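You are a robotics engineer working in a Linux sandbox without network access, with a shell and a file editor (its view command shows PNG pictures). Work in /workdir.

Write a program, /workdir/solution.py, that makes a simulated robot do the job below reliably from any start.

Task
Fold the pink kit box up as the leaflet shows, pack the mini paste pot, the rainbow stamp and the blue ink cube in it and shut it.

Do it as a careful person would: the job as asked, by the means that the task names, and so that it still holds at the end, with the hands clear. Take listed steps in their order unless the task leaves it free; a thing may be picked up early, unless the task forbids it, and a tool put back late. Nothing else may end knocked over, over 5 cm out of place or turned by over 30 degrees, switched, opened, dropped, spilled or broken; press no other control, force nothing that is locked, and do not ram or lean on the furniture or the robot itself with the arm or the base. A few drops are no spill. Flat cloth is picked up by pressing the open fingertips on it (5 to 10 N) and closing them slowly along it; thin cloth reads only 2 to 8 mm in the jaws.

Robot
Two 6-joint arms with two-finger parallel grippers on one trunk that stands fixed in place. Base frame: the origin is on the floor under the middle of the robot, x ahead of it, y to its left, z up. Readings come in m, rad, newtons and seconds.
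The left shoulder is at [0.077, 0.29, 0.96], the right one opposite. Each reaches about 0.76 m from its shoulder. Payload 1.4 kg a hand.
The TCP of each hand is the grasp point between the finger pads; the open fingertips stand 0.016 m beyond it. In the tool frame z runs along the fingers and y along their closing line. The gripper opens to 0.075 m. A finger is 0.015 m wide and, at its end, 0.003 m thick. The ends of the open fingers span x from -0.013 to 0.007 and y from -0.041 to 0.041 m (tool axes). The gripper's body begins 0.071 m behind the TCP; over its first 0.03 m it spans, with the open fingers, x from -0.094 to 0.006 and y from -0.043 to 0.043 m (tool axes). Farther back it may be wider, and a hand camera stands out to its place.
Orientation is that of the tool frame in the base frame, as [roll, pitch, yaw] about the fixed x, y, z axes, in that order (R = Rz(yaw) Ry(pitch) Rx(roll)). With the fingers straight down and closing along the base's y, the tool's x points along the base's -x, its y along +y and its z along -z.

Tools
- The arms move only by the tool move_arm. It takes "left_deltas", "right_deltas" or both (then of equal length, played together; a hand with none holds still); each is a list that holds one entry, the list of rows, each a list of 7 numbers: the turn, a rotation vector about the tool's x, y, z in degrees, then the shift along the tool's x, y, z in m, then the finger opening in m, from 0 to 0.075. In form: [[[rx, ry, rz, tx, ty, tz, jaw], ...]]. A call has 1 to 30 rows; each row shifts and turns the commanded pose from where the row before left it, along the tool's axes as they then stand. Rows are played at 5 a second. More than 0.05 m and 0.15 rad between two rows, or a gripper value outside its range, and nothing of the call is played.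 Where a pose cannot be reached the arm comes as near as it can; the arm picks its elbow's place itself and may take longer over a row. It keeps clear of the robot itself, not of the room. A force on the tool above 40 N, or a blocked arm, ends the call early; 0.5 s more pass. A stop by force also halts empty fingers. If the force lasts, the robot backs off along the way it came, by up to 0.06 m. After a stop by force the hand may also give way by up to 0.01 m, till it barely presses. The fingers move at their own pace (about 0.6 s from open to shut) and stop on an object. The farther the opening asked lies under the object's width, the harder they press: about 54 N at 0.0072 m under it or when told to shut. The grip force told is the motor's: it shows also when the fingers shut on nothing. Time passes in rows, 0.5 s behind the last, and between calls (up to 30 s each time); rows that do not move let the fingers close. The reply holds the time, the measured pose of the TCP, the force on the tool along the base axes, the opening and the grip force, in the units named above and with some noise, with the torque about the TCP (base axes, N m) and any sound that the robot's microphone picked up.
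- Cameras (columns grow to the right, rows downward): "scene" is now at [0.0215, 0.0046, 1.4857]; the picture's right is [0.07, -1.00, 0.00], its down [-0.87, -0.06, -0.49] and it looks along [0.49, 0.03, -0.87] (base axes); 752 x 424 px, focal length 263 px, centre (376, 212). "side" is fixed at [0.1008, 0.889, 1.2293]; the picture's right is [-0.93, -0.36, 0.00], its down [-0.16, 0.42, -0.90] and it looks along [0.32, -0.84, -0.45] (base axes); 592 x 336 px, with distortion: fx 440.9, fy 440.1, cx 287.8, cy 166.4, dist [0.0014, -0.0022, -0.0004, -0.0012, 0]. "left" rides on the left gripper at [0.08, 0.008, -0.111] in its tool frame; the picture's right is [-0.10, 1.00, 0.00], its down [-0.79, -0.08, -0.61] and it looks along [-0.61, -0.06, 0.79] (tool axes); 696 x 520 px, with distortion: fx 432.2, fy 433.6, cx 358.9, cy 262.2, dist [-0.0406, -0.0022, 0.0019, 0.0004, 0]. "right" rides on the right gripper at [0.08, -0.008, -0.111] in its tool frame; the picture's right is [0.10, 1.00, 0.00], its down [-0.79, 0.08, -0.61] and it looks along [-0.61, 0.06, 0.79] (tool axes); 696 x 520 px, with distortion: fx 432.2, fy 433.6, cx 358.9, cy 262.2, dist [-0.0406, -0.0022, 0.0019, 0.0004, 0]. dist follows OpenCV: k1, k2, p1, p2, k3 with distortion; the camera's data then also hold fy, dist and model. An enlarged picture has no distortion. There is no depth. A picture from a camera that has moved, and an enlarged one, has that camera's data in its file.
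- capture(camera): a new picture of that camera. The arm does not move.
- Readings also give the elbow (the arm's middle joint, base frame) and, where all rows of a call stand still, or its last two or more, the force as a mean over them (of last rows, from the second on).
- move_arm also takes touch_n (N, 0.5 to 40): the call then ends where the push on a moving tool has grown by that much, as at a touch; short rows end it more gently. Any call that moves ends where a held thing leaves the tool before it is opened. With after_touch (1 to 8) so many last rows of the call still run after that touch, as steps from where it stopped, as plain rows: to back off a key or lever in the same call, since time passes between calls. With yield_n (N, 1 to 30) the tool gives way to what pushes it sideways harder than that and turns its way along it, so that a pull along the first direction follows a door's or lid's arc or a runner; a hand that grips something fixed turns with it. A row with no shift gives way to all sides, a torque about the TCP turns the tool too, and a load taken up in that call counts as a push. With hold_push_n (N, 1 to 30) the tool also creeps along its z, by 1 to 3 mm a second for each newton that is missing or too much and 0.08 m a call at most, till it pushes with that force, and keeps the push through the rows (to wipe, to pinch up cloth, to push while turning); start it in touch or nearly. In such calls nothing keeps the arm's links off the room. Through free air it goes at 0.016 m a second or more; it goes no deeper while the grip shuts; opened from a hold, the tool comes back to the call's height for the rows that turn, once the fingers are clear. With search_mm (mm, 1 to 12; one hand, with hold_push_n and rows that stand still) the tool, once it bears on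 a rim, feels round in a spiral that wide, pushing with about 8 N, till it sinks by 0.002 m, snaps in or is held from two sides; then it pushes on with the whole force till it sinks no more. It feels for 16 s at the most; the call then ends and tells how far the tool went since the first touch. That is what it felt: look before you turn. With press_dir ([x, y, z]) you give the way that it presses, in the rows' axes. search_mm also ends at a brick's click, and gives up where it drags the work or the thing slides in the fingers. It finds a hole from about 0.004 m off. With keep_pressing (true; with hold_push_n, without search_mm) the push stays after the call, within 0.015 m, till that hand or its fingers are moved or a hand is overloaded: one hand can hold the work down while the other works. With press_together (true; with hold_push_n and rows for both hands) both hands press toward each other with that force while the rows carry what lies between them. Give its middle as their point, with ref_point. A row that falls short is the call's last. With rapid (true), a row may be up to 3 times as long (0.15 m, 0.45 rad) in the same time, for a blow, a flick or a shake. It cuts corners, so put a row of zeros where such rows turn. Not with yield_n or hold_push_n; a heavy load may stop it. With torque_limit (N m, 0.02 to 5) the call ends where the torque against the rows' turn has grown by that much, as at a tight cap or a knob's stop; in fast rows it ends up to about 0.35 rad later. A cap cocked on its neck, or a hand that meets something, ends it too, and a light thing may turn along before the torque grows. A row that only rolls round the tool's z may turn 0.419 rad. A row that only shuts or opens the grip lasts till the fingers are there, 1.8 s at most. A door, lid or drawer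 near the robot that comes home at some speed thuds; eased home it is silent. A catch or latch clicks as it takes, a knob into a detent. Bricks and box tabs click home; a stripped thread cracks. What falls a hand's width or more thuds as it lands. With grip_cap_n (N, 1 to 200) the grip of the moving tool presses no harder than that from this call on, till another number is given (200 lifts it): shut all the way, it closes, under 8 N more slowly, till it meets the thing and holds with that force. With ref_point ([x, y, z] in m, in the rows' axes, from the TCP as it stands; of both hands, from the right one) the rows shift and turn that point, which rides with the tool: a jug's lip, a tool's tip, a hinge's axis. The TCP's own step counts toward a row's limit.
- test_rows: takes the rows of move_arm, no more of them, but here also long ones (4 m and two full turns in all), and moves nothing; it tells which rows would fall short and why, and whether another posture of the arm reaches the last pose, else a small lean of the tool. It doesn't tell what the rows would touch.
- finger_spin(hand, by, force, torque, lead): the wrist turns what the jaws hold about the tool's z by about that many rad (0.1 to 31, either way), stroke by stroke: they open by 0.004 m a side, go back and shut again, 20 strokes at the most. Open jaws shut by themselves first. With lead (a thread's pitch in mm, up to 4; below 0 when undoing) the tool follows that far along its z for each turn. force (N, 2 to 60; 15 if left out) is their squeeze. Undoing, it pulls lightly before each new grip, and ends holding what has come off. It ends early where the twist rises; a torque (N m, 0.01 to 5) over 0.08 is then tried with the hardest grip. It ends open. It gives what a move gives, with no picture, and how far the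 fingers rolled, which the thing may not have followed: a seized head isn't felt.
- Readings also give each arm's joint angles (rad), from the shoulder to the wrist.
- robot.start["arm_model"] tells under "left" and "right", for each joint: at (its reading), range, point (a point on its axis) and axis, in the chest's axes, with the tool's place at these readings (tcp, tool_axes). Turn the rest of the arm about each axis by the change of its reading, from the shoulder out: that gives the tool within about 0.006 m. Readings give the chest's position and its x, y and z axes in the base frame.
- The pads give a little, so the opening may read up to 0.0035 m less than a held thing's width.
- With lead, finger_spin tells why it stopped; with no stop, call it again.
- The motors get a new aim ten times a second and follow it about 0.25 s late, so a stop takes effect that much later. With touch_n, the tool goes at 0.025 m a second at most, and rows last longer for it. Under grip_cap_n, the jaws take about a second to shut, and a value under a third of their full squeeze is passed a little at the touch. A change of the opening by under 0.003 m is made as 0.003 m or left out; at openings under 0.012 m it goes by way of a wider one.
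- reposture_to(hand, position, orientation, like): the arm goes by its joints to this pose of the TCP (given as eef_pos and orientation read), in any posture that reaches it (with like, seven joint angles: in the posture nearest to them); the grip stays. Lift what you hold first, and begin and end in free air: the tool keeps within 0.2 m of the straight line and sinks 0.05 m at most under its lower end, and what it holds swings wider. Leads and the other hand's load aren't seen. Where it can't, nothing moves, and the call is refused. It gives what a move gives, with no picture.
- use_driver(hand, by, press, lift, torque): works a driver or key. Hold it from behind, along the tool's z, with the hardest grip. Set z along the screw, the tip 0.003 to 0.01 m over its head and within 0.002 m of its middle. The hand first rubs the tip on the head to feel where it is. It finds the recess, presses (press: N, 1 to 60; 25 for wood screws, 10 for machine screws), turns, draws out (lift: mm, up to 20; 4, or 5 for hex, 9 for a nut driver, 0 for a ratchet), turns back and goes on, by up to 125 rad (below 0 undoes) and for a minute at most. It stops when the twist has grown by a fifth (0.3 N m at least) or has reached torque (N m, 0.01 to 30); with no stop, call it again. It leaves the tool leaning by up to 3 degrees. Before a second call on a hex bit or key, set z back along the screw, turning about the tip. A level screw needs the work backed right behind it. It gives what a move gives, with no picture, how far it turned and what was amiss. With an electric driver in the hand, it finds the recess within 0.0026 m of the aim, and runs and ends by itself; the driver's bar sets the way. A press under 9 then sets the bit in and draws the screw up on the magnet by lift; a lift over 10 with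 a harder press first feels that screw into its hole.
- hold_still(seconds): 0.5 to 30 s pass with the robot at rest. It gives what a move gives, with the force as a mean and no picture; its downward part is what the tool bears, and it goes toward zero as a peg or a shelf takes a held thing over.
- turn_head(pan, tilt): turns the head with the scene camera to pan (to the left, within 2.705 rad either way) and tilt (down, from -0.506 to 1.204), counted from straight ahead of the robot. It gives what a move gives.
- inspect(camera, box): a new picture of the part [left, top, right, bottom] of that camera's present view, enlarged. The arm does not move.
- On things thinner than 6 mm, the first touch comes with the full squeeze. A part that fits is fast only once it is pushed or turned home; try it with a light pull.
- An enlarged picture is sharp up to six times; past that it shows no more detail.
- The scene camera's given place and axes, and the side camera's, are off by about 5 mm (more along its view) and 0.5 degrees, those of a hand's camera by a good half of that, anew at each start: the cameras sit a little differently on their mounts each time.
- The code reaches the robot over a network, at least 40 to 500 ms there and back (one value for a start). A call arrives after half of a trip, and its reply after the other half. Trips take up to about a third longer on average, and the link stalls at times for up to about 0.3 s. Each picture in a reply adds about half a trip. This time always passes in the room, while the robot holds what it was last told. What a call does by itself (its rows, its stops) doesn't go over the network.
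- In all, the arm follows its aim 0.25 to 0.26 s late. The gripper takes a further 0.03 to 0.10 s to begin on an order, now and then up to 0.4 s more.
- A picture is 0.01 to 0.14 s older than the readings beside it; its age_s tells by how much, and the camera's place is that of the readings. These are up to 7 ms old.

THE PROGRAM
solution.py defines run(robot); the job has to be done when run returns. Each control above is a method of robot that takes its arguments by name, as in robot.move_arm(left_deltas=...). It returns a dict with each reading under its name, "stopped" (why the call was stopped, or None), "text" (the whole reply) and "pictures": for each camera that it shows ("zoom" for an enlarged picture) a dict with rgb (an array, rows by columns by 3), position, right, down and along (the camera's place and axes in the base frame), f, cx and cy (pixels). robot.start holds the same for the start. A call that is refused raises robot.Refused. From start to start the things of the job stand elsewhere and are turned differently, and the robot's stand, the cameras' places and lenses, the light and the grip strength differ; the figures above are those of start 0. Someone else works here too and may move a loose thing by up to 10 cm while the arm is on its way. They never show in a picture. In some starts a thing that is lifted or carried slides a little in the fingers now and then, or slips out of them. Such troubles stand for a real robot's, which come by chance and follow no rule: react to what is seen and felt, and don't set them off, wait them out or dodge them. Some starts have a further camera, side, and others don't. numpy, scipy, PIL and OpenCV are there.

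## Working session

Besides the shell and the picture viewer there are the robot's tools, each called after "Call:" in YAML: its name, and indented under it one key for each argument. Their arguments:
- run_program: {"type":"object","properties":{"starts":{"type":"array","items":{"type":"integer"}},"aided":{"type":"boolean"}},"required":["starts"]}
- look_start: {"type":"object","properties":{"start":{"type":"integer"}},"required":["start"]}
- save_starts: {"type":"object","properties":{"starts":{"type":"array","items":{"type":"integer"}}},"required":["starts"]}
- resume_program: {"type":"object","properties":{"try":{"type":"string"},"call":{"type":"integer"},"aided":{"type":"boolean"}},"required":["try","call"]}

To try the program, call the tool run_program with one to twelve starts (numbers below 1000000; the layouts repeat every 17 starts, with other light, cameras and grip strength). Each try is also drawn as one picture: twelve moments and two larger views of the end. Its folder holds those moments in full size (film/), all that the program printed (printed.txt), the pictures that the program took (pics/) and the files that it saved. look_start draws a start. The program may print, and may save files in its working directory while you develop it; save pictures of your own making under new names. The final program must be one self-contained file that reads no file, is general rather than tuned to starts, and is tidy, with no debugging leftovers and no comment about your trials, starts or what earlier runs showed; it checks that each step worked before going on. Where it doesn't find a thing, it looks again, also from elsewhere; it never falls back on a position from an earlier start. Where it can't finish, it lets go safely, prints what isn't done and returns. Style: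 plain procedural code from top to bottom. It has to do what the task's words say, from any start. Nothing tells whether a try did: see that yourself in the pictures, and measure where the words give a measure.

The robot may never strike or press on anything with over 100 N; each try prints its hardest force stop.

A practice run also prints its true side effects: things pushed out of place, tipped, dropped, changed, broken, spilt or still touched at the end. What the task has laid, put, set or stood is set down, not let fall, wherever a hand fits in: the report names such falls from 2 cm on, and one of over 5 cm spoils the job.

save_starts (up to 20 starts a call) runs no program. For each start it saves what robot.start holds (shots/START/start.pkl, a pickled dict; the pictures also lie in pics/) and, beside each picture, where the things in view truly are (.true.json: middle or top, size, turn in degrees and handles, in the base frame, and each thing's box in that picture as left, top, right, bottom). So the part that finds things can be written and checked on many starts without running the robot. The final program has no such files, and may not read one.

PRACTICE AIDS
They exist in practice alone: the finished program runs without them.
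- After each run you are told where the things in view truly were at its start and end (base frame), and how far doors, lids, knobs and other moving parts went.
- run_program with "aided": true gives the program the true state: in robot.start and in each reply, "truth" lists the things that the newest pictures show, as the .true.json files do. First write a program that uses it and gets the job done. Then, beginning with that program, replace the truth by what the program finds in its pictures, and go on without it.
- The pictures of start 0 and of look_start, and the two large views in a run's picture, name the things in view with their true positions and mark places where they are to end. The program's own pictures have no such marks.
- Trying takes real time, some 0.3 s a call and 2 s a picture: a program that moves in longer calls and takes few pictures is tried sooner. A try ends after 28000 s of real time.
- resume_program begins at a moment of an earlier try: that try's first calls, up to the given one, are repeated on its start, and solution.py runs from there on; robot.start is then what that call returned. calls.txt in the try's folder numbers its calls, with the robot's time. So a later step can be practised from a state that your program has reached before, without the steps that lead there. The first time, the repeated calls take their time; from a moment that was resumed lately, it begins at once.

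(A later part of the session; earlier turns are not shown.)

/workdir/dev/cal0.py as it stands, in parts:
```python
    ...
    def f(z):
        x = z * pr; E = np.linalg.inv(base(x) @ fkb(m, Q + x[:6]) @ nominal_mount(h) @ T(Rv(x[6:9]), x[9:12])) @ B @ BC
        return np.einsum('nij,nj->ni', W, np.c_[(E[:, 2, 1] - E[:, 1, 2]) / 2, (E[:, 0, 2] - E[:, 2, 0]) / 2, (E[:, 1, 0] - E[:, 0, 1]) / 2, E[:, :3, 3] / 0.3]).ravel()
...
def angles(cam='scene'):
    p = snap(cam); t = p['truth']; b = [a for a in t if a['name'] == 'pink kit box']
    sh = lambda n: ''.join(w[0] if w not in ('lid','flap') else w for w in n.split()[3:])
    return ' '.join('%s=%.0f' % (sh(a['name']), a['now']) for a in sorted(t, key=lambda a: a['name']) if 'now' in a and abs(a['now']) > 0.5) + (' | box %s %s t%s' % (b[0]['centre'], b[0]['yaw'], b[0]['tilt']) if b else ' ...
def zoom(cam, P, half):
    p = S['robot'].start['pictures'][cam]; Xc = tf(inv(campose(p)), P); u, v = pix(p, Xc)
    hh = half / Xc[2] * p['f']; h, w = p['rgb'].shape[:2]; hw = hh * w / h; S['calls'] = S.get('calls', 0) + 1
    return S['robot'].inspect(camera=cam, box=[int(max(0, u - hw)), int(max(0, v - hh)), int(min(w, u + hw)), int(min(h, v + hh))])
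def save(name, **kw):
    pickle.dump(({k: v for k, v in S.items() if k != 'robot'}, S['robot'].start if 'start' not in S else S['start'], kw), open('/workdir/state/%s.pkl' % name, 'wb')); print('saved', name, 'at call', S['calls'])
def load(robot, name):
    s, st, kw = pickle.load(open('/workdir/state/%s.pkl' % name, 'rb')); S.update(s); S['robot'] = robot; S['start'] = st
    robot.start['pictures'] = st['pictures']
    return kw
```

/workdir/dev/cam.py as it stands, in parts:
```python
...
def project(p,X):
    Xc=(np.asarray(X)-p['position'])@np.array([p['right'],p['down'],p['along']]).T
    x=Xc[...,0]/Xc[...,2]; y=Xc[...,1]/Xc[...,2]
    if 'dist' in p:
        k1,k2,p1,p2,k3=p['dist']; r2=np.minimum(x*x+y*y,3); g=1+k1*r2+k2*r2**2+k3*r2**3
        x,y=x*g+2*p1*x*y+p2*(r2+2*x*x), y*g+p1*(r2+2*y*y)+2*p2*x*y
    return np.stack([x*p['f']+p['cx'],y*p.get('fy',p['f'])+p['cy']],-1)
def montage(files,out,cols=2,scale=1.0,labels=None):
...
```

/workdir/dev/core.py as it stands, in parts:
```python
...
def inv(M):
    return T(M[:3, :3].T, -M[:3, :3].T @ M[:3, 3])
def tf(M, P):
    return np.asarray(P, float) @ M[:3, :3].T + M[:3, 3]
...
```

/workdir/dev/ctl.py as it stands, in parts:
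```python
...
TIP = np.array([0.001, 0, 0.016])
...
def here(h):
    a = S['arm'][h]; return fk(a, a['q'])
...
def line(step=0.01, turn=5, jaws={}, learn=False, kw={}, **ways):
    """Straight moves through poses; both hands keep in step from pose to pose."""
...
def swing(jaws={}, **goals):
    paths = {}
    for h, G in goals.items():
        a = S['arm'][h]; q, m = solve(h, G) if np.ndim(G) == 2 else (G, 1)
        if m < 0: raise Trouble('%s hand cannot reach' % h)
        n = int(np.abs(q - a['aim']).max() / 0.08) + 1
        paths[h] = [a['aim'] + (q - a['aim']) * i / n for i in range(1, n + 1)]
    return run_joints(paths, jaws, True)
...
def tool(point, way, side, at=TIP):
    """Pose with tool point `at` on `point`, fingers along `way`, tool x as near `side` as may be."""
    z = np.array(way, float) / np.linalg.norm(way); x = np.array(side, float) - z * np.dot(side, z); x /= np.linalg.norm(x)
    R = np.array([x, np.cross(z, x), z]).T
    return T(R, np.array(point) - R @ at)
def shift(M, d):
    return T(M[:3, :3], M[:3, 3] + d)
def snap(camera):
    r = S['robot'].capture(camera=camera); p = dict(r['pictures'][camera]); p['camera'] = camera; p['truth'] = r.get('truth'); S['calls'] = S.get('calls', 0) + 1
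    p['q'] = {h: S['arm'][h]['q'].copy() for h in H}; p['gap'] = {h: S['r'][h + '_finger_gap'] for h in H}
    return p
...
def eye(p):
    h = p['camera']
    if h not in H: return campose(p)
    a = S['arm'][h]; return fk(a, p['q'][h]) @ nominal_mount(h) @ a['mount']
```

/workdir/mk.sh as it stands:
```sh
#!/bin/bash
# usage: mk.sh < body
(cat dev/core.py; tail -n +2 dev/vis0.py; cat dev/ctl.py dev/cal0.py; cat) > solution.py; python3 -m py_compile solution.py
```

Call:
run_program:
  starts: [8]
  aided: true

```text
start 8: the program crashed; ended at 127 s after 58 calls; force stops 0; side effects: none; picture: runs/008_start8/film.png
truly, at the start (base frame, m): pink kit box middle [0.353, 0.126, 0.739], turned 2.0 degrees; mini paste pot middle [0.311, -0.266, 0.752], turned -171.0 degrees; pink kit box inside top [0.353, 0.127, 0.74], turned 2.0 degrees; rainbow stamp middle [0.412, -0.153, 0.749], turned 85.0 degrees; blue ink cube middle [0.52, -0.101, 0.748], turned -49.0 degrees; pink kit box front wall middle [0.357, 0.015, 0.739], turned to -0.0 degrees (shut 90.0, open 0.0); black project board middle [0.38, 0.102, 0.734], turned -89.0 degrees; pink kit box left side middle [0.246, 0.122, 0.739], turned to -0.0 degrees (shut 90.0, open 0.0); pink kit box wall top middle [0.357, -0.013, 0.739], turned to -0.0 degrees (shut 90.0, open 0.0); pink kit box left front ear middle [0.25, 0.011, 0.739], turned to -0.0 degrees (shut 90.0, open 0.0); pink kit box inner wall middle [0.358, -0.041, 0.739], turned to 0.0 degrees (shut 90.0, open 0.0); pink kit box right side middle [0.46, 0.129, 0.739], turned to -0.0 degrees (shut 90.0, open 0.0); pink kit box right front ear middle [0.463, 0.017, 0.739], turned to -0.0 degrees (shut 90.0, open 0.0);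 pink kit box back wall middle [0.35, 0.236, 0.739], turned to -0.0 degrees (shut 90.0, open 0.0); pink kit box left back ear middle [0.243, 0.232, 0.739], turned to 0.0 degrees (shut 90.0, open 0.0); pink kit box right back ear middle [0.457, 0.239, 0.739], turned to 0.0 degrees (shut 90.0, open 0.0)
truly, at the end (base frame, m): pink kit box middle [0.353, 0.126, 0.739], turned 2.0 degrees; mini paste pot middle [0.311, -0.266, 0.752], turned -171.0 degrees; pink kit box inside top [0.353, 0.127, 0.74], turned 2.0 degrees; rainbow stamp middle [0.412, -0.153, 0.749], turned 85.0 degrees; blue ink cube middle [0.52, -0.101, 0.748], turned -49.0 degrees; pink kit box left lid wing middle [0.248, 0.344, 0.739], turned to 0.0 degrees (shut 90.0, open 0.0); pink kit box left back ear middle [0.243, 0.232, 0.739], turned to 0.0 degrees (shut 90.0, open 0.0); pink kit box lid middle [0.347, 0.343, 0.739], turned to -0.0 degrees (shut 90.0, open 0.0); black project board middle [0.38, 0.102, 0.734], turned -89.0 degrees; pink kit box back wall middle [0.35, 0.236, 0.739], turned to 0.0 degrees (shut 90.0, open 0.0); pink kit box front wall middle [0.357, 0.015, 0.739], turned to 0.0 degrees (shut 90.0, open 0.0); pink kit box wall top middle [0.357, -0.013, 0.739], turned to -0.0 degrees (shut 90.0, open 0.0); pink kit box right side middle [0.46, 0.129, 0.739], turned to 0.0 degrees (shut 90.0, open 0.0); pink kit box lid flap middle [0.344, 0.446, 0.739], turned to 0.0 degrees (shut 90.0, open 0.0); pink kit box left side middle [0.246, 0.122, 0.739], turned to 0.0 degrees (shut 90.0, open 0.0); pink kit box right front ear middle [0.463, 0.017, 0.739], turned to 0.0 degrees (shut 90.0, open 0.0)
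truly, parts that move: pink kit box front wall turns from 90 (shut) to 0 (open) degrees: -0 at the start, -0 to -0 on the way, 0 at the end; pink kit box left side turns from 90 (shut) to 0 (open) degrees: -0 at the start, -0 to -0 on the way, 0 at the end; pink kit box wall top turns from 90 (shut) to 0 (open) degrees: -0 at the start, -0 to -0 on the way, -0 at the end; pink kit box left front ear turns from 90 (shut) to 0 (open) degrees: -0 at the start, -0 to -0 on the way, 0 at the end; pink kit box inner wall turns from 90 (shut) to 0 (open) degrees: 0 at the start, 0 to 0 on the way, -0 at the end; pink kit box right side turns from 90 (shut) to 0 (open) degrees: -0 at the start, -0 to -0 on the way, 0 at the end; pink kit box right front ear turns from 90 (shut) to 0 (open) degrees: -0 at the start, -0 to -0 on the way, 0 at the end; pink kit box back wall turns from 90 (shut) to 0 (open) degrees: -0 at the start, -0 to -0 on the way, 0 at the end
cal 8 0.97 [-0.5  0.3  0.7  2.  -2.5 -4.1  0.1 -1.1] [12.   2.1 -2.4]
cal 16 0.79 [-0.1 -0.2  0.3  2.5 -0.  -1.  -0.2 -0.7] [11.5  2.7 -5.5]
saved s8cal at call 37
0.01 [ -3.7 -33.8   5.5] [-0.1  0.8  0.3 -1.1  0.8  0.1] [-3.4, -3.8, 2.3]
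0.006 [ -1.7 -30.3   4. ] [ 0.  -1.2  0.5 -0.7  0.6  0.2] [-2.5, -3.7, 0.4]
0.004 [  0.  -30.6   4.3] [-0.5 -0.8  0.3 -0.6  0.2 -0.4] [2.3, 3.7, -1.4]
0.002 [ -1.9 -30.3  -0. ] [-0.3  0.8 -0.4 -0.  -0.2 -0.3] [0.9, 0.6, 2.0]
0 [ -1.2 -31.7  -0.1] [-0.4  1.2 -0.9  0.4 -0.4 -0.1] [-3.8, -3.7, -0.5]
-0.002 [ -0.7 -31.1  -0. ] [ 0.3  1.4  0.6 -1.2  0.7  0.5] [1.0, -0.1, 4.8]
-0.004 [ -1.  -31.2  -0.3] [ 0.3  1.4  1.  -1.7  0.7  0.5] [-2.2, -2.8, 4.7]
-0.008 [ -0.9 -31.   -0.5] [ 0.3  1.7  1.3 -2.3  0.7  0.5] [-0.1, -0.1, 5.3]
-0.012 [ -1.2 -30.9  -1. ] [ 0.3  2.1  1.3 -2.7  0.7  0.5] [1.1, -0.9, 7.5]
-0.016 [ -1.1 -31.1  -1.3] [ 0.3  2.4  1.5 -3.2  0.7  0.5] [2.0, 0.8, 9.5]
0.01 [-101.7  198.9   10.2] [-0.1  0.8  0.5 -0.9  0.7 -0.3] [-0.2, 0.0, 1.8]
0.006 [-101.7  199.7    6. ] [-0.5  0.6  0.6 -0.9  0.6  0.4] [1.2, -1.1, 0.7]
0.004 [-101.4  199.5    5.2] [-0.5  0.9  0.7 -1.3  0.6 -0.1] [0.1, 0.4, 1.5]
0.002 [-101.5  199.4    5.3] [-0.6  1.4  0.8 -1.9  0.6 -0.8] [-0.5, -0.3, 1.0]
0 [-101.6  199.4    5.2] [-0.6  2.   0.8 -2.5  0.6 -0.8] [0.3, -0.7, 1.1]
-0.002 [-101.6  199.5    5.2] [-0.5  2.5  0.9 -3.1  0.6 -0.8] [0.2, 0.1, 1.2]
-0.004 [-101.7  199.5    5.2] [-0.5  3.   1.  -3.7  0.6 -0.8] [0.4, 0.3, 1.6]
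Traceback (most recent call last):
  File "solution.py", line 355, in run
    line(**{h: shift(G, [0, 0, z])}); a = S['arm'][h]
    ~~~~^^^^^^^^^^^^^^^^^^^^^^^^^^^^
  File "solution.py", line 233, in line
    return run_joints(paths, jaws, learn, **kw)
  File "solution.py", line 210, in run_joints
    r = send(cmds, **kw)
  File "solution.py", line 195, in send
    raise Trouble(str(r['stopped']) + ' ' + ' '.join(l for l in r['text'].split('\n') if 'reach' in l))
<run_path>.Trouble: None left hand out of reach, approached as far as the arm can: row 1 (row 1: the arm would meet the robot's body; short by 0.004 m and 0.0 rad)
```

```bash
cd /workdir
./mk.sh <<'E'
def rep(B, h, tag=''):
    print(tag, (tf(inv(B) @ here(h), TIP) * 1e3).round(1), angles())
def run(robot):
    B = load(robot, 's8cal')['B']; R = B[:3, :3]
    Gh = tool(tf(B, [-0.01, -0.05, 0]), R @ [0.2, 0.5, -0.85], -X)
    G = tool(tf(B, [0.142, 0.04, 0]), -Z, R @ -X, at=[0.006, 0, 0.016])
    swing(right=shift(Gh, [0, 0, .05]), left=shift(G, [0, 0, .05]), jaws={'left': 0, 'right': 0})
    line(right=shift(Gh, [0, 0, -.015]), left=shift(G, [0, 0, -0.004]), step=0.005); rep(B, 'left'); snap('left')
    save('s8hold', B=B)
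    for x in (0.133, 0.128, 0.123):
        line(left=shift(G, R @ [x - 0.142, 0, -0.003]), step=0.003); rep(B, 'left', x)
    snap('left')
    for z in (0.001, 0.004, 0.008, 0.012):
        line(left=shift(G, R @ [0.123 - 0.142, 0, z]), step=0.003); rep(B, 'left', z)
    snap('left'); zoom('side', tf(B, [0.1, 0, 0]), 0.1)
E
```

```text
(no output)
```

Call:
resume_program:
  try: "008_start8"
  call: 37
  aided: true

```text
start 8: the program ran to its end; ended at 119 s after 21 calls; force stops 0; side effects: kit box is still touched; picture: runs/009_start8/film.png
truly, at the start (base frame, m): pink kit box middle [0.353, 0.126, 0.739], turned 2.0 degrees; mini paste pot middle [0.311, -0.266, 0.752], turned -171.0 degrees; pink kit box inside top [0.353, 0.127, 0.74], turned 2.0 degrees; rainbow stamp middle [0.412, -0.153, 0.749], turned 85.0 degrees; blue ink cube middle [0.52, -0.101, 0.748], turned -49.0 degrees; pink kit box front wall middle [0.357, 0.015, 0.739], turned to -0.0 degrees (shut 90.0, open 0.0); black project board middle [0.38, 0.102, 0.734], turned -89.0 degrees; pink kit box left side middle [0.246, 0.122, 0.739], turned to -0.0 degrees (shut 90.0, open 0.0); pink kit box wall top middle [0.357, -0.013, 0.739], turned to -0.0 degrees (shut 90.0, open 0.0); pink kit box left front ear middle [0.25, 0.011, 0.739], turned to -0.0 degrees (shut 90.0, open 0.0); pink kit box inner wall middle [0.358, -0.041, 0.739], turned to 0.0 degrees (shut 90.0, open 0.0); pink kit box right side middle [0.46, 0.129, 0.739], turned to -0.0 degrees (shut 90.0, open 0.0); pink kit box right front ear middle [0.463, 0.017, 0.739], turned to -0.0 degrees (shut 90.0, open 0.0); pink kit box back wall middle [0.35, 0.236, 0.739], turned to -0.0 degrees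 (shut 90.0, open 0.0); pink kit box left back ear middle [0.243, 0.232, 0.739], turned to 0.0 degrees (shut 90.0, open 0.0); pink kit box right back ear middle [0.457, 0.239, 0.739], turned to 0.0 degrees (shut 90.0, open 0.0)
truly, at the end (base frame, m): pink kit box middle [0.353, 0.126, 0.739], turned 2.0 degrees; mini paste pot middle [0.311, -0.266, 0.752], turned -171.0 degrees; pink kit box inside top [0.353, 0.127, 0.74], turned 2.0 degrees; rainbow stamp middle [0.412, -0.153, 0.749], turned 85.0 degrees; blue ink cube middle [0.52, -0.101, 0.748], turned -49.0 degrees; pink kit box right side middle [0.46, 0.129, 0.739], turned to 0.7 degrees (shut 90.0, open 0.0); pink kit box front wall middle [0.357, 0.015, 0.739], turned to 0.0 degrees (shut 90.0, open 0.0); black project board middle [0.38, 0.102, 0.734], turned -89.0 degrees; pink kit box right back ear middle [0.456, 0.239, 0.739], turned to -0.0 degrees (shut 90.0, open 0.0); pink kit box wall top middle [0.357, -0.013, 0.739], turned to -0.0 degrees (shut 90.0, open 0.0); pink kit box left front ear middle [0.25, 0.011, 0.739], turned to 0.0 degrees (shut 90.0, open 0.0); pink kit box inner wall middle [0.358, -0.041, 0.739], turned to -0.0 degrees (shut 90.0, open 0.0); pink kit box left side middle [0.246, 0.123, 0.739], turned to 0.0 degrees (shut 90.0, open 0.0); pink kit box right front ear middle [0.463, 0.018, 0.739], turned to 0.0 degrees (shut 90.0, open 0.0); pink kit box back wall middle [0.35, 0.237, 0.739], turned to 0.0 degrees (shut 90.0, open 0.0); pink kit box right lid wing middle [0.444, 0.35, 0.739], turned to 0.0 degrees (shut 90.0, open 0.0)
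truly, parts that move: pink kit box front wall turns from 90 (shut) to 0 (open) degrees: -0 at the start, -0 to -0 on the way, 0 at the end; pink kit box left side turns from 90 (shut) to 0 (open) degrees: -0 at the start, -0 to -0 on the way, 0 at the end; pink kit box wall top turns from 90 (shut) to 0 (open) degrees: -0 at the start, -0 to -0 on the way, -0 at the end; pink kit box left front ear turns from 90 (shut) to 0 (open) degrees: -0 at the start, -0 to -0 on the way, 0 at the end; pink kit box inner wall turns from 90 (shut) to 0 (open) degrees: 0 at the start, 0 to 0 on the way, -0 at the end; pink kit box right side turns from 90 (shut) to 0 (open) degrees: -0 at the start, -0 to 4.5 on the way, 0.7 at the end; pink kit box right front ear turns from 90 (shut) to 0 (open) degrees: -0 at the start, -0 to -0 on the way, 0 at the end; pink kit box back wall turns from 90 (shut) to 0 (open) degrees: -0 at the start, -0 to -0 on the way, 0 at the end
 [146.5  40.4  -1. ]  | box [0.353, 0.126, 0.739] 2.0 t0
saved s8hold at call 41
0.133 [145.   40.   -0.2]  | box [0.353, 0.126, 0.739] 2.0 t0
0.128 [140.6  39.9  -0.2]  | box [0.353, 0.126, 0.739] 2.0 t0
0.123 [139.5  39.7  -0. ]  | box [0.353, 0.126, 0.739] 2.0 t0
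0.001 [138.8  40.    0.8]  | box [0.353, 0.126, 0.739] 2.0 t0
0.004 [138.3  40.2   2.3] rs=2 | box [0.353, 0.126, 0.739] 2.0 t0
0.008 [137.9  40.6   4.4] rs=1 | box [0.353, 0.126, 0.739] 2.0 t0
0.012 [129.5  40.1  12. ] rs=1 | box [0.353, 0.126, 0.739] 2.0 t0
```

```bash
cd /workdir; cat > v.sh <<'E'
#!/bin/bash
# v.sh run pattern cols scale [last n]
python3 - "$@" <<'P'
import sys,glob,re; sys.path.insert(0,'/workdir/dev')
import cam
a=sys.argv; run=sorted(glob.glob('/workdir/runs/'+a[1]+'*'))[-1]
fs=[f for f in sorted(glob.glob(run+'/pics/*.png')) if re.search(a[2],f.split('/')[-1]) and '/000_' not in f]
if len(a)>5: fs=eval('fs['+a[5]+']')
print(len(fs)); cam.montage(fs,'/tmp/a.png',int(a[3]),float(a[4]))
P
E
chmod +x v.sh; ./v.sh 009 'left|zoom' 2 0.8; cat runs/009_start8/calls.txt | tail -3
```

```text
4
56 117.7 s capture
57 118.2 s capture
58 118.6 s inspect
```

View /tmp/a.png

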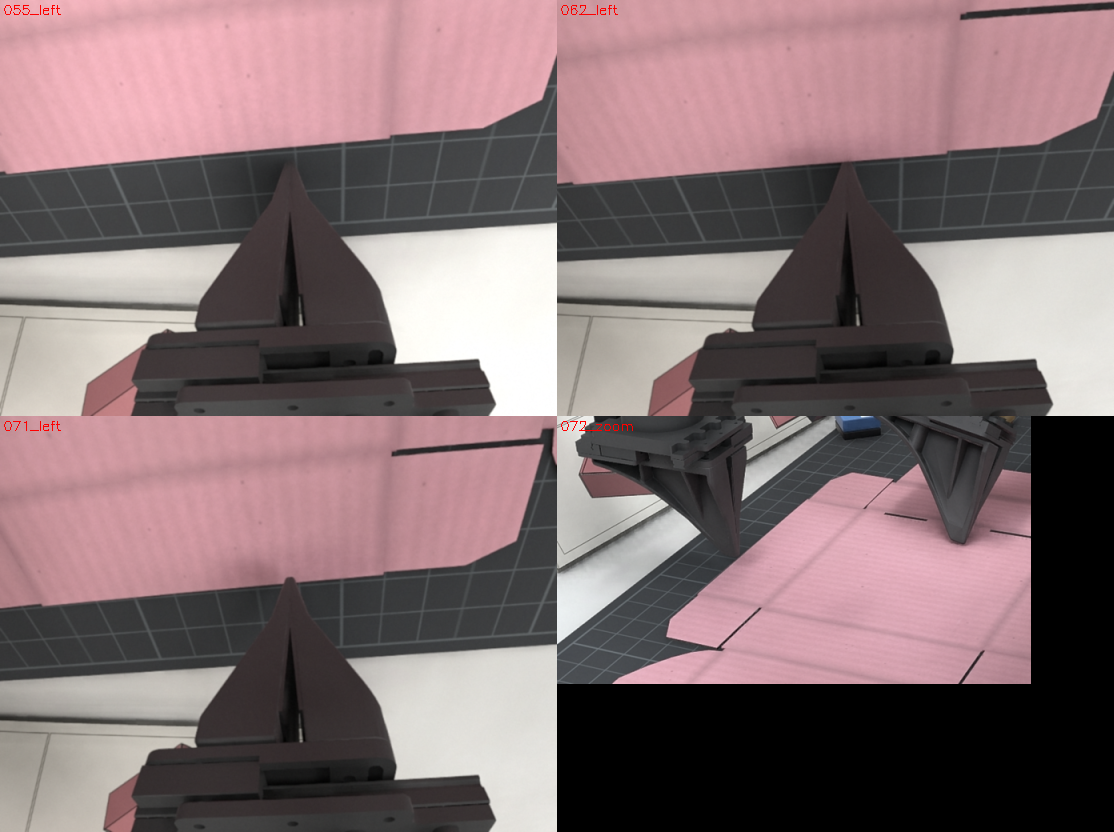

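```bash
cd /workdir; cat > /tmp/g.py <<'E'
import sys; sys.path.insert(0,'dev')
from cam import *
import itertools
def box(im,p,lo,hi,c=(0,255,0),M=np.eye(4)):
    V=np.array(list(itertools.product(*zip(lo,hi))))
    for i in range(8):
        for j in range(i):
            if bin(i^j).count('1')==1:
                P=V[i]+(V[j]-V[i])*np.linspace(0,1,20)[:,None]; P=P@M[:3,:3].T+M[:3,3]; P=P[(P-p['position'])@p['along']>0.1]
                if len(P): cv2.polylines(im,[project(p,P).astype(np.int32)],False,c,1)
ims=[]
for f in ['runs/003_start11/pics/014_side.png','runs/003_start11/pics/013_scene.png','shots/4/pics/000_side.png','shots/5/pics/000_scene.png']:
    p=load(f); im=(255*(p['rgb'][:,:,::-1]/255.)**0.6).astype(np.uint8).copy(); box(im,p,(-.12,-.38,.843),(.12,.38,.893)); ims.append(im)
montage(ims,'/tmp/a.png')
E
python3 /tmp/g.py; grep -h -o '{"name": "box leaflet[^}]*}' shots/*/pics/*.true.json | head -3
```

```text
(no output)
```

View /tmp/a.png

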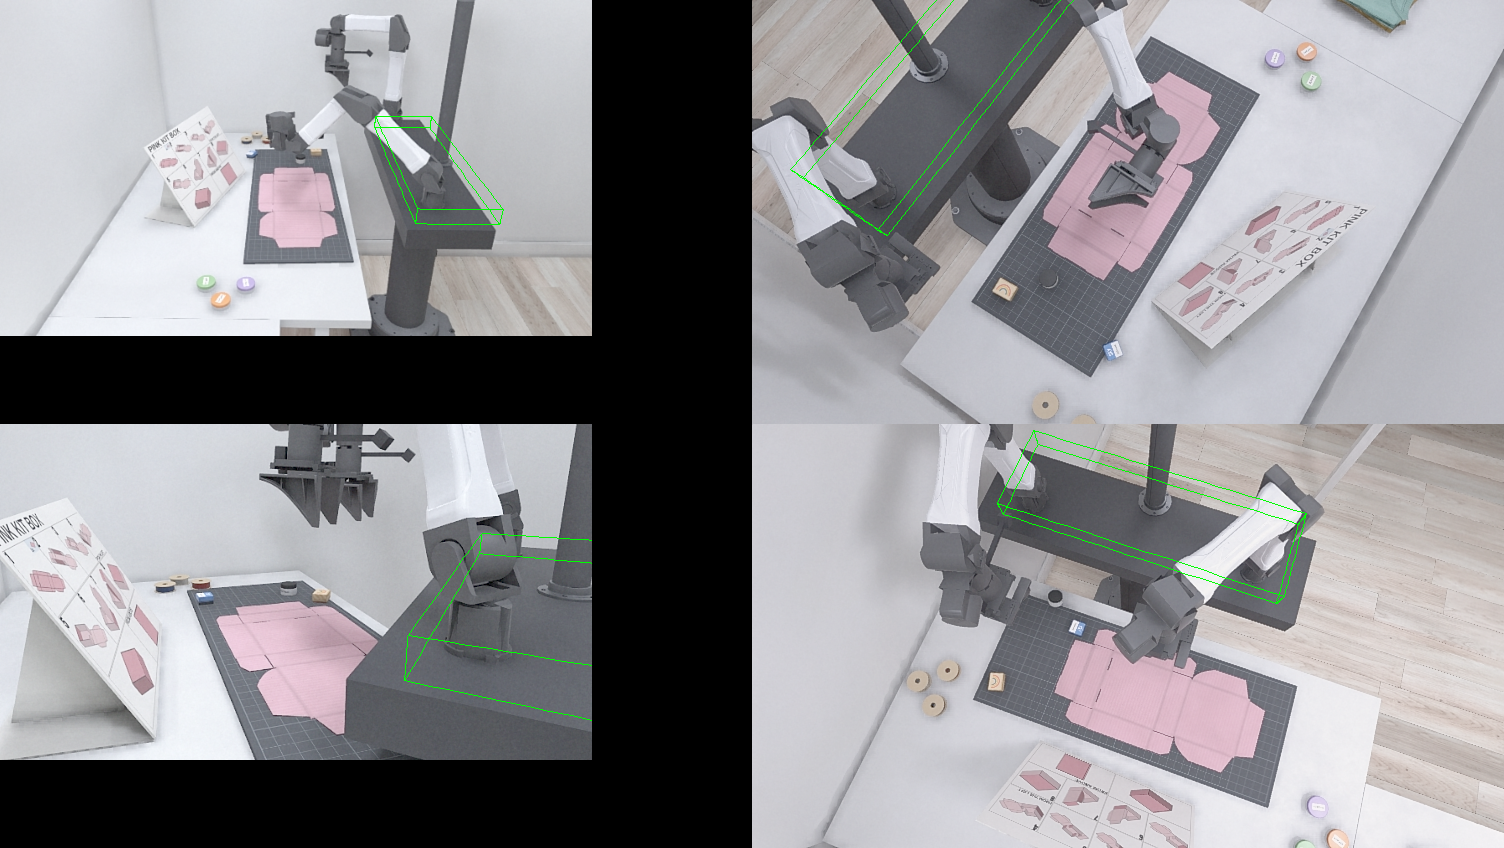

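```bash
cd /workdir; cat > /tmp/g2.py <<'E'
import sys; sys.path.insert(0,'dev')
from cam import *
from scipy.optimize import least_squares
def tri(obs):
    o=least_squares(lambda X:np.concatenate([project(load(f),X)-uv for f,uv in obs]),[0.3,0.3,0.8]); print(o.x.round(3),o.fun.round(1))
A='runs/003_start11/pics/014_side.png';C='shots/4/pics/000_side.png';D='shots/5/pics/000_scene.png';E='shots/6/pics/000_scene.png'
tri([(A,(405,229)),(C,(346,350)),(D,(544,197))])
tri([(A,(405,247)),(C,(345,408))])
tri([(A,(495,229)),(D,(564,117))])
# leaflet: start 11 and 4
S='shots/11/pics/000_scene.png';A0='shots/11/pics/000_side.png'
def plane(f,uv,z):
    o=least_squares(lambda X:project(load(f),np.r_[X,z])-uv,[0.3,0.3]); return o.x.round(3)
print('leaflet foot s11',plane(S,(401,303),.735),plane(S,(512,196),.735))
tri([(S,(452,348)),(A,(144,155))]); tri([(S,(624,196)),(A,(207,106))]); tri([(S,(624,196)),(A,(144,155))]); tri([(S,(452,348)),(A,(207,106))])
print('table s11',plane(S,(150,363),.73),plane(S,(430,0),.73))
E
python3 /tmp/g2.py
```

```text
[0.148 0.459 0.786] [ 4.4 28.   4.3 -9.7 -0.8  8.6]
[0.145 0.472 0.731] [ 4.3 28.8  1.7 -9.1]
[-0.08   0.431  0.859] [-1.4  0.9  0.5 -1.5]
leaflet foot s11 [ 0.672 -0.174] [0.755 0.185]
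[ 0.871 -0.188  0.779] [24.8  9.5 50.7  3.2]
[0.864 0.127 1.128] [-20.5  -6.5 -40.   -6.3]
[0.929 0.211 0.977] [0.4 0.1 0.6 0.1]
[ 0.8   -0.221  0.99 ] [1.1 0.4 2.6 0.1]
table s11 [ 0.278 -0.591] [0.306 0.536]
```

```bash
cd /workdir && ls -la . dev state && cat mk.sh v.sh && wc -l dev/*.py
```

```text
.:
total 80
drwxr-xr-x  9 agent agent  4096 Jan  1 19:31 .
drwxr-xr-x 22 root  root   4096 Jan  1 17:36 ..
drwxr-xr-x  2 agent agent  4096 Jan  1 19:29 __pycache__
-rw-r--r--  1 agent agent   414 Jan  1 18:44 alltruth.py
drwxr-xr-x  2 agent agent  4096 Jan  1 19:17 dev
-rw-r--r--  1 agent agent  1213 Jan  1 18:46 geo.py
-rwxr-xr-x  1 agent agent   158 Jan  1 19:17 mk.sh
drwxr-xr-x  2 agent agent  4096 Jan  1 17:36 pics
drwxr-xr-x 11 agent agent  4096 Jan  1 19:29 runs
drwxr-xr-x 19 agent agent  4096 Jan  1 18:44 shots
-rw-r--r--  1 agent agent 21466 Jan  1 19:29 solution.py
drwxr-xr-x  3 agent agent  4096 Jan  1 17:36 start0
drwxr-xr-x  2 agent agent  4096 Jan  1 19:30 state
-rwxr-xr-x  1 agent agent   418 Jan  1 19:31 v.sh

dev:
total 52
drwxr-xr-x 2 agent agent 4096 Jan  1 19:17 .
drwxr-xr-x 9 agent agent 4096 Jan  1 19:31 ..
-rw-r--r-- 1 agent agent 1880 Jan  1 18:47 base0.py
-rw-r--r-- 1 agent agent 4539 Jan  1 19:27 cal0.py
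-rw-r--r-- 1 agent agent 1247 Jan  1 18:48 cam.py
-rw-r--r-- 1 agent agent 3750 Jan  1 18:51 core.py
-rw-r--r-- 1 agent agent 8373 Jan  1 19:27 ctl.py
-rw-r--r-- 1 agent agent 1431 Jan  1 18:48 kin.py
-rw-r--r-- 1 agent agent 1042 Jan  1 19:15 plot.py
-rw-r--r-- 1 agent agent 3966 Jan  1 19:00 vis0.py

state:
total 10976
drwxr-xr-x 2 agent agent    4096 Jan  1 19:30 .
drwxr-xr-x 9 agent agent    4096 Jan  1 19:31 ..
-rw-r--r-- 1 agent agent 3740494 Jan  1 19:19 s5cal.pkl
-rw-r--r-- 1 agent agent 3742752 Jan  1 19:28 s8cal.pkl
-rw-r--r-- 1 agent agent 3743179 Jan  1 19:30 s8hold.pkl
#!/bin/bash
# usage: mk.sh < body
(cat dev/core.py; tail -n +2 dev/vis0.py; cat dev/ctl.py dev/cal0.py; cat) > solution.py; python3 -m py_compile solution.py
#!/bin/bash
# v.sh run pattern cols scale [last n]
python3 - "$@" <<'P'
import sys,glob,re; sys.path.insert(0,'/workdir/dev')
import cam
a=sys.argv; run=sorted(glob.glob('/workdir/runs/'+a[1]+'*'))[-1]
fs=[f for f in sorted(glob.glob(run+'/pics/*.png')) if re.search(a[2],f.split('/')[-1]) and '/000_' not in f]
if len(a)>5: fs=eval('fs['+a[5]+']')
print(len(fs)); cam.montage(fs,'/tmp/a.png',int(a[3]),float(a[4]))
P
   39 dev/base0.py
   60 dev/cal0.py
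   22 dev/cam.py
   80 dev/core.py
  151 dev/ctl.py
   28 dev/kin.py
   15 dev/plot.py
   58 dev/vis0.py
  453 total
```

```bash
cd /workdir && cat dev/core.py dev/vis0.py
```

```text
import numpy as np, cv2, pickle, json, time
from scipy.spatial.transform import Rotation as Ro
from scipy.optimize import least_squares
np.set_printoptions(precision=4, suppress=True, linewidth=200)
H = ('left', 'right')
S = {}
IDX = [0, 1, 3, 4, 5, 6]
DOWN = np.diag([-1., 1, -1])
X, Y, Z = np.eye(3)
def T(R, p):
    M = np.eye(4); M[:3, :3] = R; M[:3, 3] = p; return M
def inv(M):
    return T(M[:3, :3].T, -M[:3, :3].T @ M[:3, 3])
def tf(M, P):
    return np.asarray(P, float) @ M[:3, :3].T + M[:3, 3]
def rodr(a, t):
    K = np.array([[0, -a[2], a[1]], [a[2], 0, -a[0]], [-a[1], a[0], 0]])
    return np.eye(3) + np.sin(t) * K + (1 - np.cos(t)) * K @ K
def rot(ax, deg):
    return rodr(np.array(ax, float) / np.linalg.norm(ax), np.radians(deg))
def rv(R):
    return cv2.Rodrigues(np.ascontiguousarray(R))[0].ravel()
def Rv(v):
    return cv2.Rodrigues(np.array(v, float))[0]
def pose(r, h):
    return T(Ro.from_euler('xyz', r[h + '_orientation']).as_matrix(), r[h + '_eef_pos'])
def joints(r, h):
    return np.array(r[h + '_joint angles'])[IDX]
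def make_arm(start, h):
    m = start['arm_model'][h]; c = np.array(start['chest position'])
    ax = np.array(m['axis'])[IDX]; ax /= np.linalg.norm(ax, axis=1)[:, None]
    M = T(Ro.from_matrix(np.array(m['tool_axes']).T).as_matrix(), m['tcp'] + c)
    return dict(at=np.array(m['at'])[IDX], rng=np.array(m['range'])[IDX], pt=np.array(m['point'])[IDX] + c, ax=ax, M=M)
def fk(m, q, full=False):
    R = np.eye(3); p = np.zeros(3); P = []; A = []
    for i in range(6):
        P.append(R @ m['pt'][i] + p); A.append(R @ m['ax'][i])
        Ri = rodr(m['ax'][i], q[i] - m['at'][i]); p = p + R @ (m['pt'][i] - Ri @ m['pt'][i]); R = R @ Ri
    M = T(R @ m['M'][:3, :3], R @ m['M'][:3, 3] + p)
    return (M, np.array(P), np.array(A)) if full else M
def ik(m, G, q, n=30):
    q = np.array(q, float)
    for _ in range(n):
        M, P, A = fk(m, q, True)
        e = np.r_[G[:3, 3] - M[:3, 3], 0.2 * rv(G[:3, :3] @ M[:3, :3].T)]
        if np.linalg.norm(e) < 2e-5: break
        J = np.c_[np.cross(A, M[:3, 3] - P), 0.2 * A].T
        d = np.linalg.solve(J.T @ J + 1e-5 * np.eye(6), J.T @ e)
        q = q + d * min(1, 0.5 / np.abs(d).max())
    return q, np.linalg.norm(e)
def margin(m, q):
    return min((q - m['rng'][:, 0]).min(), (m['rng'][:, 1] - q).min())
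def rows(A, B, n, jaw):
    w = rv(A[:3, :3].T @ B[:3, :3]); out = []; P = A
    for i in range(1, n + 1):
        Q = T(A[:3, :3] @ Rv(w * i / n), A[:3, 3] + (B[:3, 3] - A[:3, 3]) * i / n)
        D = inv(P) @ Q; P = Q
        out.append([float(x) for x in (*np.degrees(rv(D[:3, :3])), *D[:3, 3], jaw)])
    return out
def init(robot):
    S['robot'] = robot; S['r'] = robot.start
    S['cmd'] = {h: pose(robot.start, h) for h in H}
    S['jaw'] = {h: robot.start[h + '_finger_gap'] for h in H}
    S['arm'] = {h: make_arm(robot.start, h) for h in H}
def go(step=0.03, turn=0.12, jaw={}, kw={}, **tg):
    n = 1
    for h, B in tg.items():
        A = S['cmd'][h]
        n = max(n, int(np.ceil(np.linalg.norm(B[:3, 3] - A[:3, 3]) / step)), int(np.ceil(np.linalg.norm(rv(A[:3, :3].T @ B[:3, :3])) / turn)))
    S['jaw'].update(jaw)
    rr = {h: rows(S['cmd'][h], B, n, min(0.075, max(0, S['jaw'][h]))) for h, B in tg.items()}
    for i in range(0, n, 30):
        r = S['robot'].move_arm(**{h + '_deltas': [v[i:i + 30]] for h, v in rr.items()}, **kw)
        if r['stopped'] or 'out of reach' in r['text']:
            print('STOPPED', r['stopped'], [l for l in r['text'].split('\n') if 'reach' in l]); break
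    S['cmd'].update(tg); S['r'] = r
    return r
def boxtruth(r):
    t = {a['name']: a for a in r['truth']}; b = t['pink kit box']; a = np.radians(b['yaw'])
    return T(rodr(Z, a), [b['centre'][0], b['centre'][1], 0.738])
from core import *
from scipy.ndimage import map_coordinates
HALF=[(0,-.1918),(.0274,-.1918),(.029,-.1938),(.0615,-.1938),(.063,-.1918),(.076,-.1918),(.079,-.1366),(.082,-.1366),None,
 (.0832,-.1418),(.1215,-.1418),(.1318,-.1218),(.1318,-.0826),None,(.1332,-.0826),(.1332,.0826),None,(.1318,.0826),(.1318,.119),(.1215,.139),(.0832,.139),None,
 (.087,.1432),(.0955,.149),(.1045,.161),(.1135,.175),(.1222,.190),(.1222,.2758),(.0775,.2932),None,(.073,.299),(.0615,.3422),(0,.3422),None,
 (.0268,-.0782),(.0634,-.0782),None,(.0634,-.0817),(.0268,-.0817)]
def outline(step=0.004):
    P=[];D=[];I=[]
    for s in (1,-1):
        for k,(a,b) in enumerate(zip(HALF[:-1],HALF[1:])):
            if a is None or b is None: continue
            a=np.array([s*a[0],a[1],0]); b=np.array([s*b[0],b[1],0]); L=np.linalg.norm(b-a)
            if L<0.006: continue
            for t in np.arange(0.002,L-0.0015,step):
                P.append(a+(b-a)*t/L); d=(b-a)/L; D.append(s*np.array([d[1],-d[0],0])); I.append(k)
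    P=np.array(P);D=np.array(D);I=np.array(I)
    D[I>=len(HALF)-6]*=1
    return P,D,I
def campose(p):
    R=np.array([p['right'],p['down'],p['along']]).T
    return T(Ro.from_matrix(R).as_matrix(),p['position'])
def pix(p,Xc):
    z=np.maximum(Xc[...,2],1e-3); x=Xc[...,0]/z; y=Xc[...,1]/z
    if 'dist' in p:
        k1,k2,p1,p2,k3=p['dist']; r2=np.minimum(x*x+y*y,3); g=1+k1*r2+k2*r2**2+k3*r2**3
        x,y=x*g+2*p1*x*y+p2*(r2+2*x*x), y*g+p1*(r2+2*y*y)+2*p2*x*y
    return np.stack([x*p['f']+p['cx'],y*p.get('fy',p['f'])+p['cy']],-1)
def fingermask(p,tool,jaw,grow=0.004):
    C=inv(campose(p))@tool; m=np.zeros(p['rgb'].shape[:2],np.uint8)
    for s in (1,-1):
        for part in ([(.006,.002,.016),(-.005,.002,.016),(.006,.006,-.013),(-.032,.006,-.013)],[(.006,.006,-.013),(-.032,.006,-.013),(.006,.023,-.057),(-.07,.023,-.057)],[(.006,.024,-.05),(-.095,.024,-.05),(.006,.024,-.075),(-.095,.024,-.075)]):
            pts=np.array([(x,s*(jaw/2+y*k),z) for x,y,z in part for k in (0,1)])
            cv2.fillConvexPoly(m,cv2.convexHull(pix(p,tf(C,pts)).astype(np.int32)),1)
    pts=np.array([(x,y,z) for x in(.006,-.095) for y in(-.05,.05) for z in(-.068,-.08)]); cv2.fillConvexPoly(m,cv2.convexHull(pix(p,tf(C,pts)).astype(np.int32)),1)
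    k=int(grow/0.13*p['f'])*2+1
    return cv2.dilate(m,np.ones((k,k)))>0
def fitblank(p,CB,mask,dbg=False,ranges=(40,25,12,6,3,3)):
    # CB: box in camera frame
    im=p['rgb'].astype(np.float32); lin=im[...,0]
    P,N,I=outline(); hh,ww=lin.shape
    pink=cv2.GaussianBlur((im[...,0]-im[...,1]),(0,0),1.0)
    for rg in ranges:
        cam=inv(CB)[:3,3]; PP=P.copy(); PP[:,2]=np.where(((cam-P)*N).sum(1)>0,0.0,0.0015)
        uv=pix(p,tf(CB,PP)); n=pix(p,tf(CB,PP+N*1e-3))-uv; t=pix(p,tf(CB,PP+np.cross(N,Z)*1e-3))-uv; t/=np.linalg.norm(t,axis=1)[:,None]+1e-9
        n=n-t*(n*t).sum(1)[:,None]; n/=np.linalg.norm(n,axis=1)[:,None]+1e-9
        s=np.arange(-rg-2,rg+2.01,0.5); Q=uv[:,None]+n[:,None]*s[None,:,None]
        f=pink if rg>6 else lin
        v=map_coordinates(f,[Q[...,1],Q[...,0]],order=1,cval=np.nan); mm=map_coordinates(mask.astype(np.uint8),[Q[...,1],Q[...,0]],order=0,cval=1)>0
        v[mm]=np.nan; g=np.nan_to_num(v[:,:-4]-v[:,4:],nan=-1); k=g.argmax(1); gi=np.arange(len(k))
        ok=(g[gi,k]>(10 if rg>6 else 25))&(k>1)&(k<g.shape[1]-2)
        if rg>6: ok&=I<len(HALF)-6
        k=np.clip(k,2,g.shape[1]-3); w=np.maximum(g[gi[:,None],k[:,None]+np.arange(-2,3)],0)**2; off=s[k+2]+0.5*(w@np.arange(-2,3))/(w.sum(1)+1e-9)
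        tgt=uv+n*off[:,None]
        def res(x): return ((pix(p,tf(T(Rv(x[:3]),x[3:6]*0.3)@CB,PP[ok]))-tgt[ok])*n[ok]).sum(1)
        o=least_squares(lambda x:np.r_[res(x),x*(50 if rg>12 else 1)],np.zeros(6),loss='cauchy',f_scale=max(.4,rg/8))
        CB=T(Rv(o.x[:3]),o.x[3:6]*0.3)@CB; e=res(o.x)
    sc=np.abs(((pix(p,tf(CB,PP+N*1e-3))-pix(p,tf(CB,PP)))*n).sum(1))
    return CB,e,ok,dict(uv=pix(p,tf(CB,PP)),tgt=tgt,I=I,mm=-e/sc[ok],P=P,cov=np.linalg.inv(o.jac.T@o.jac))
```

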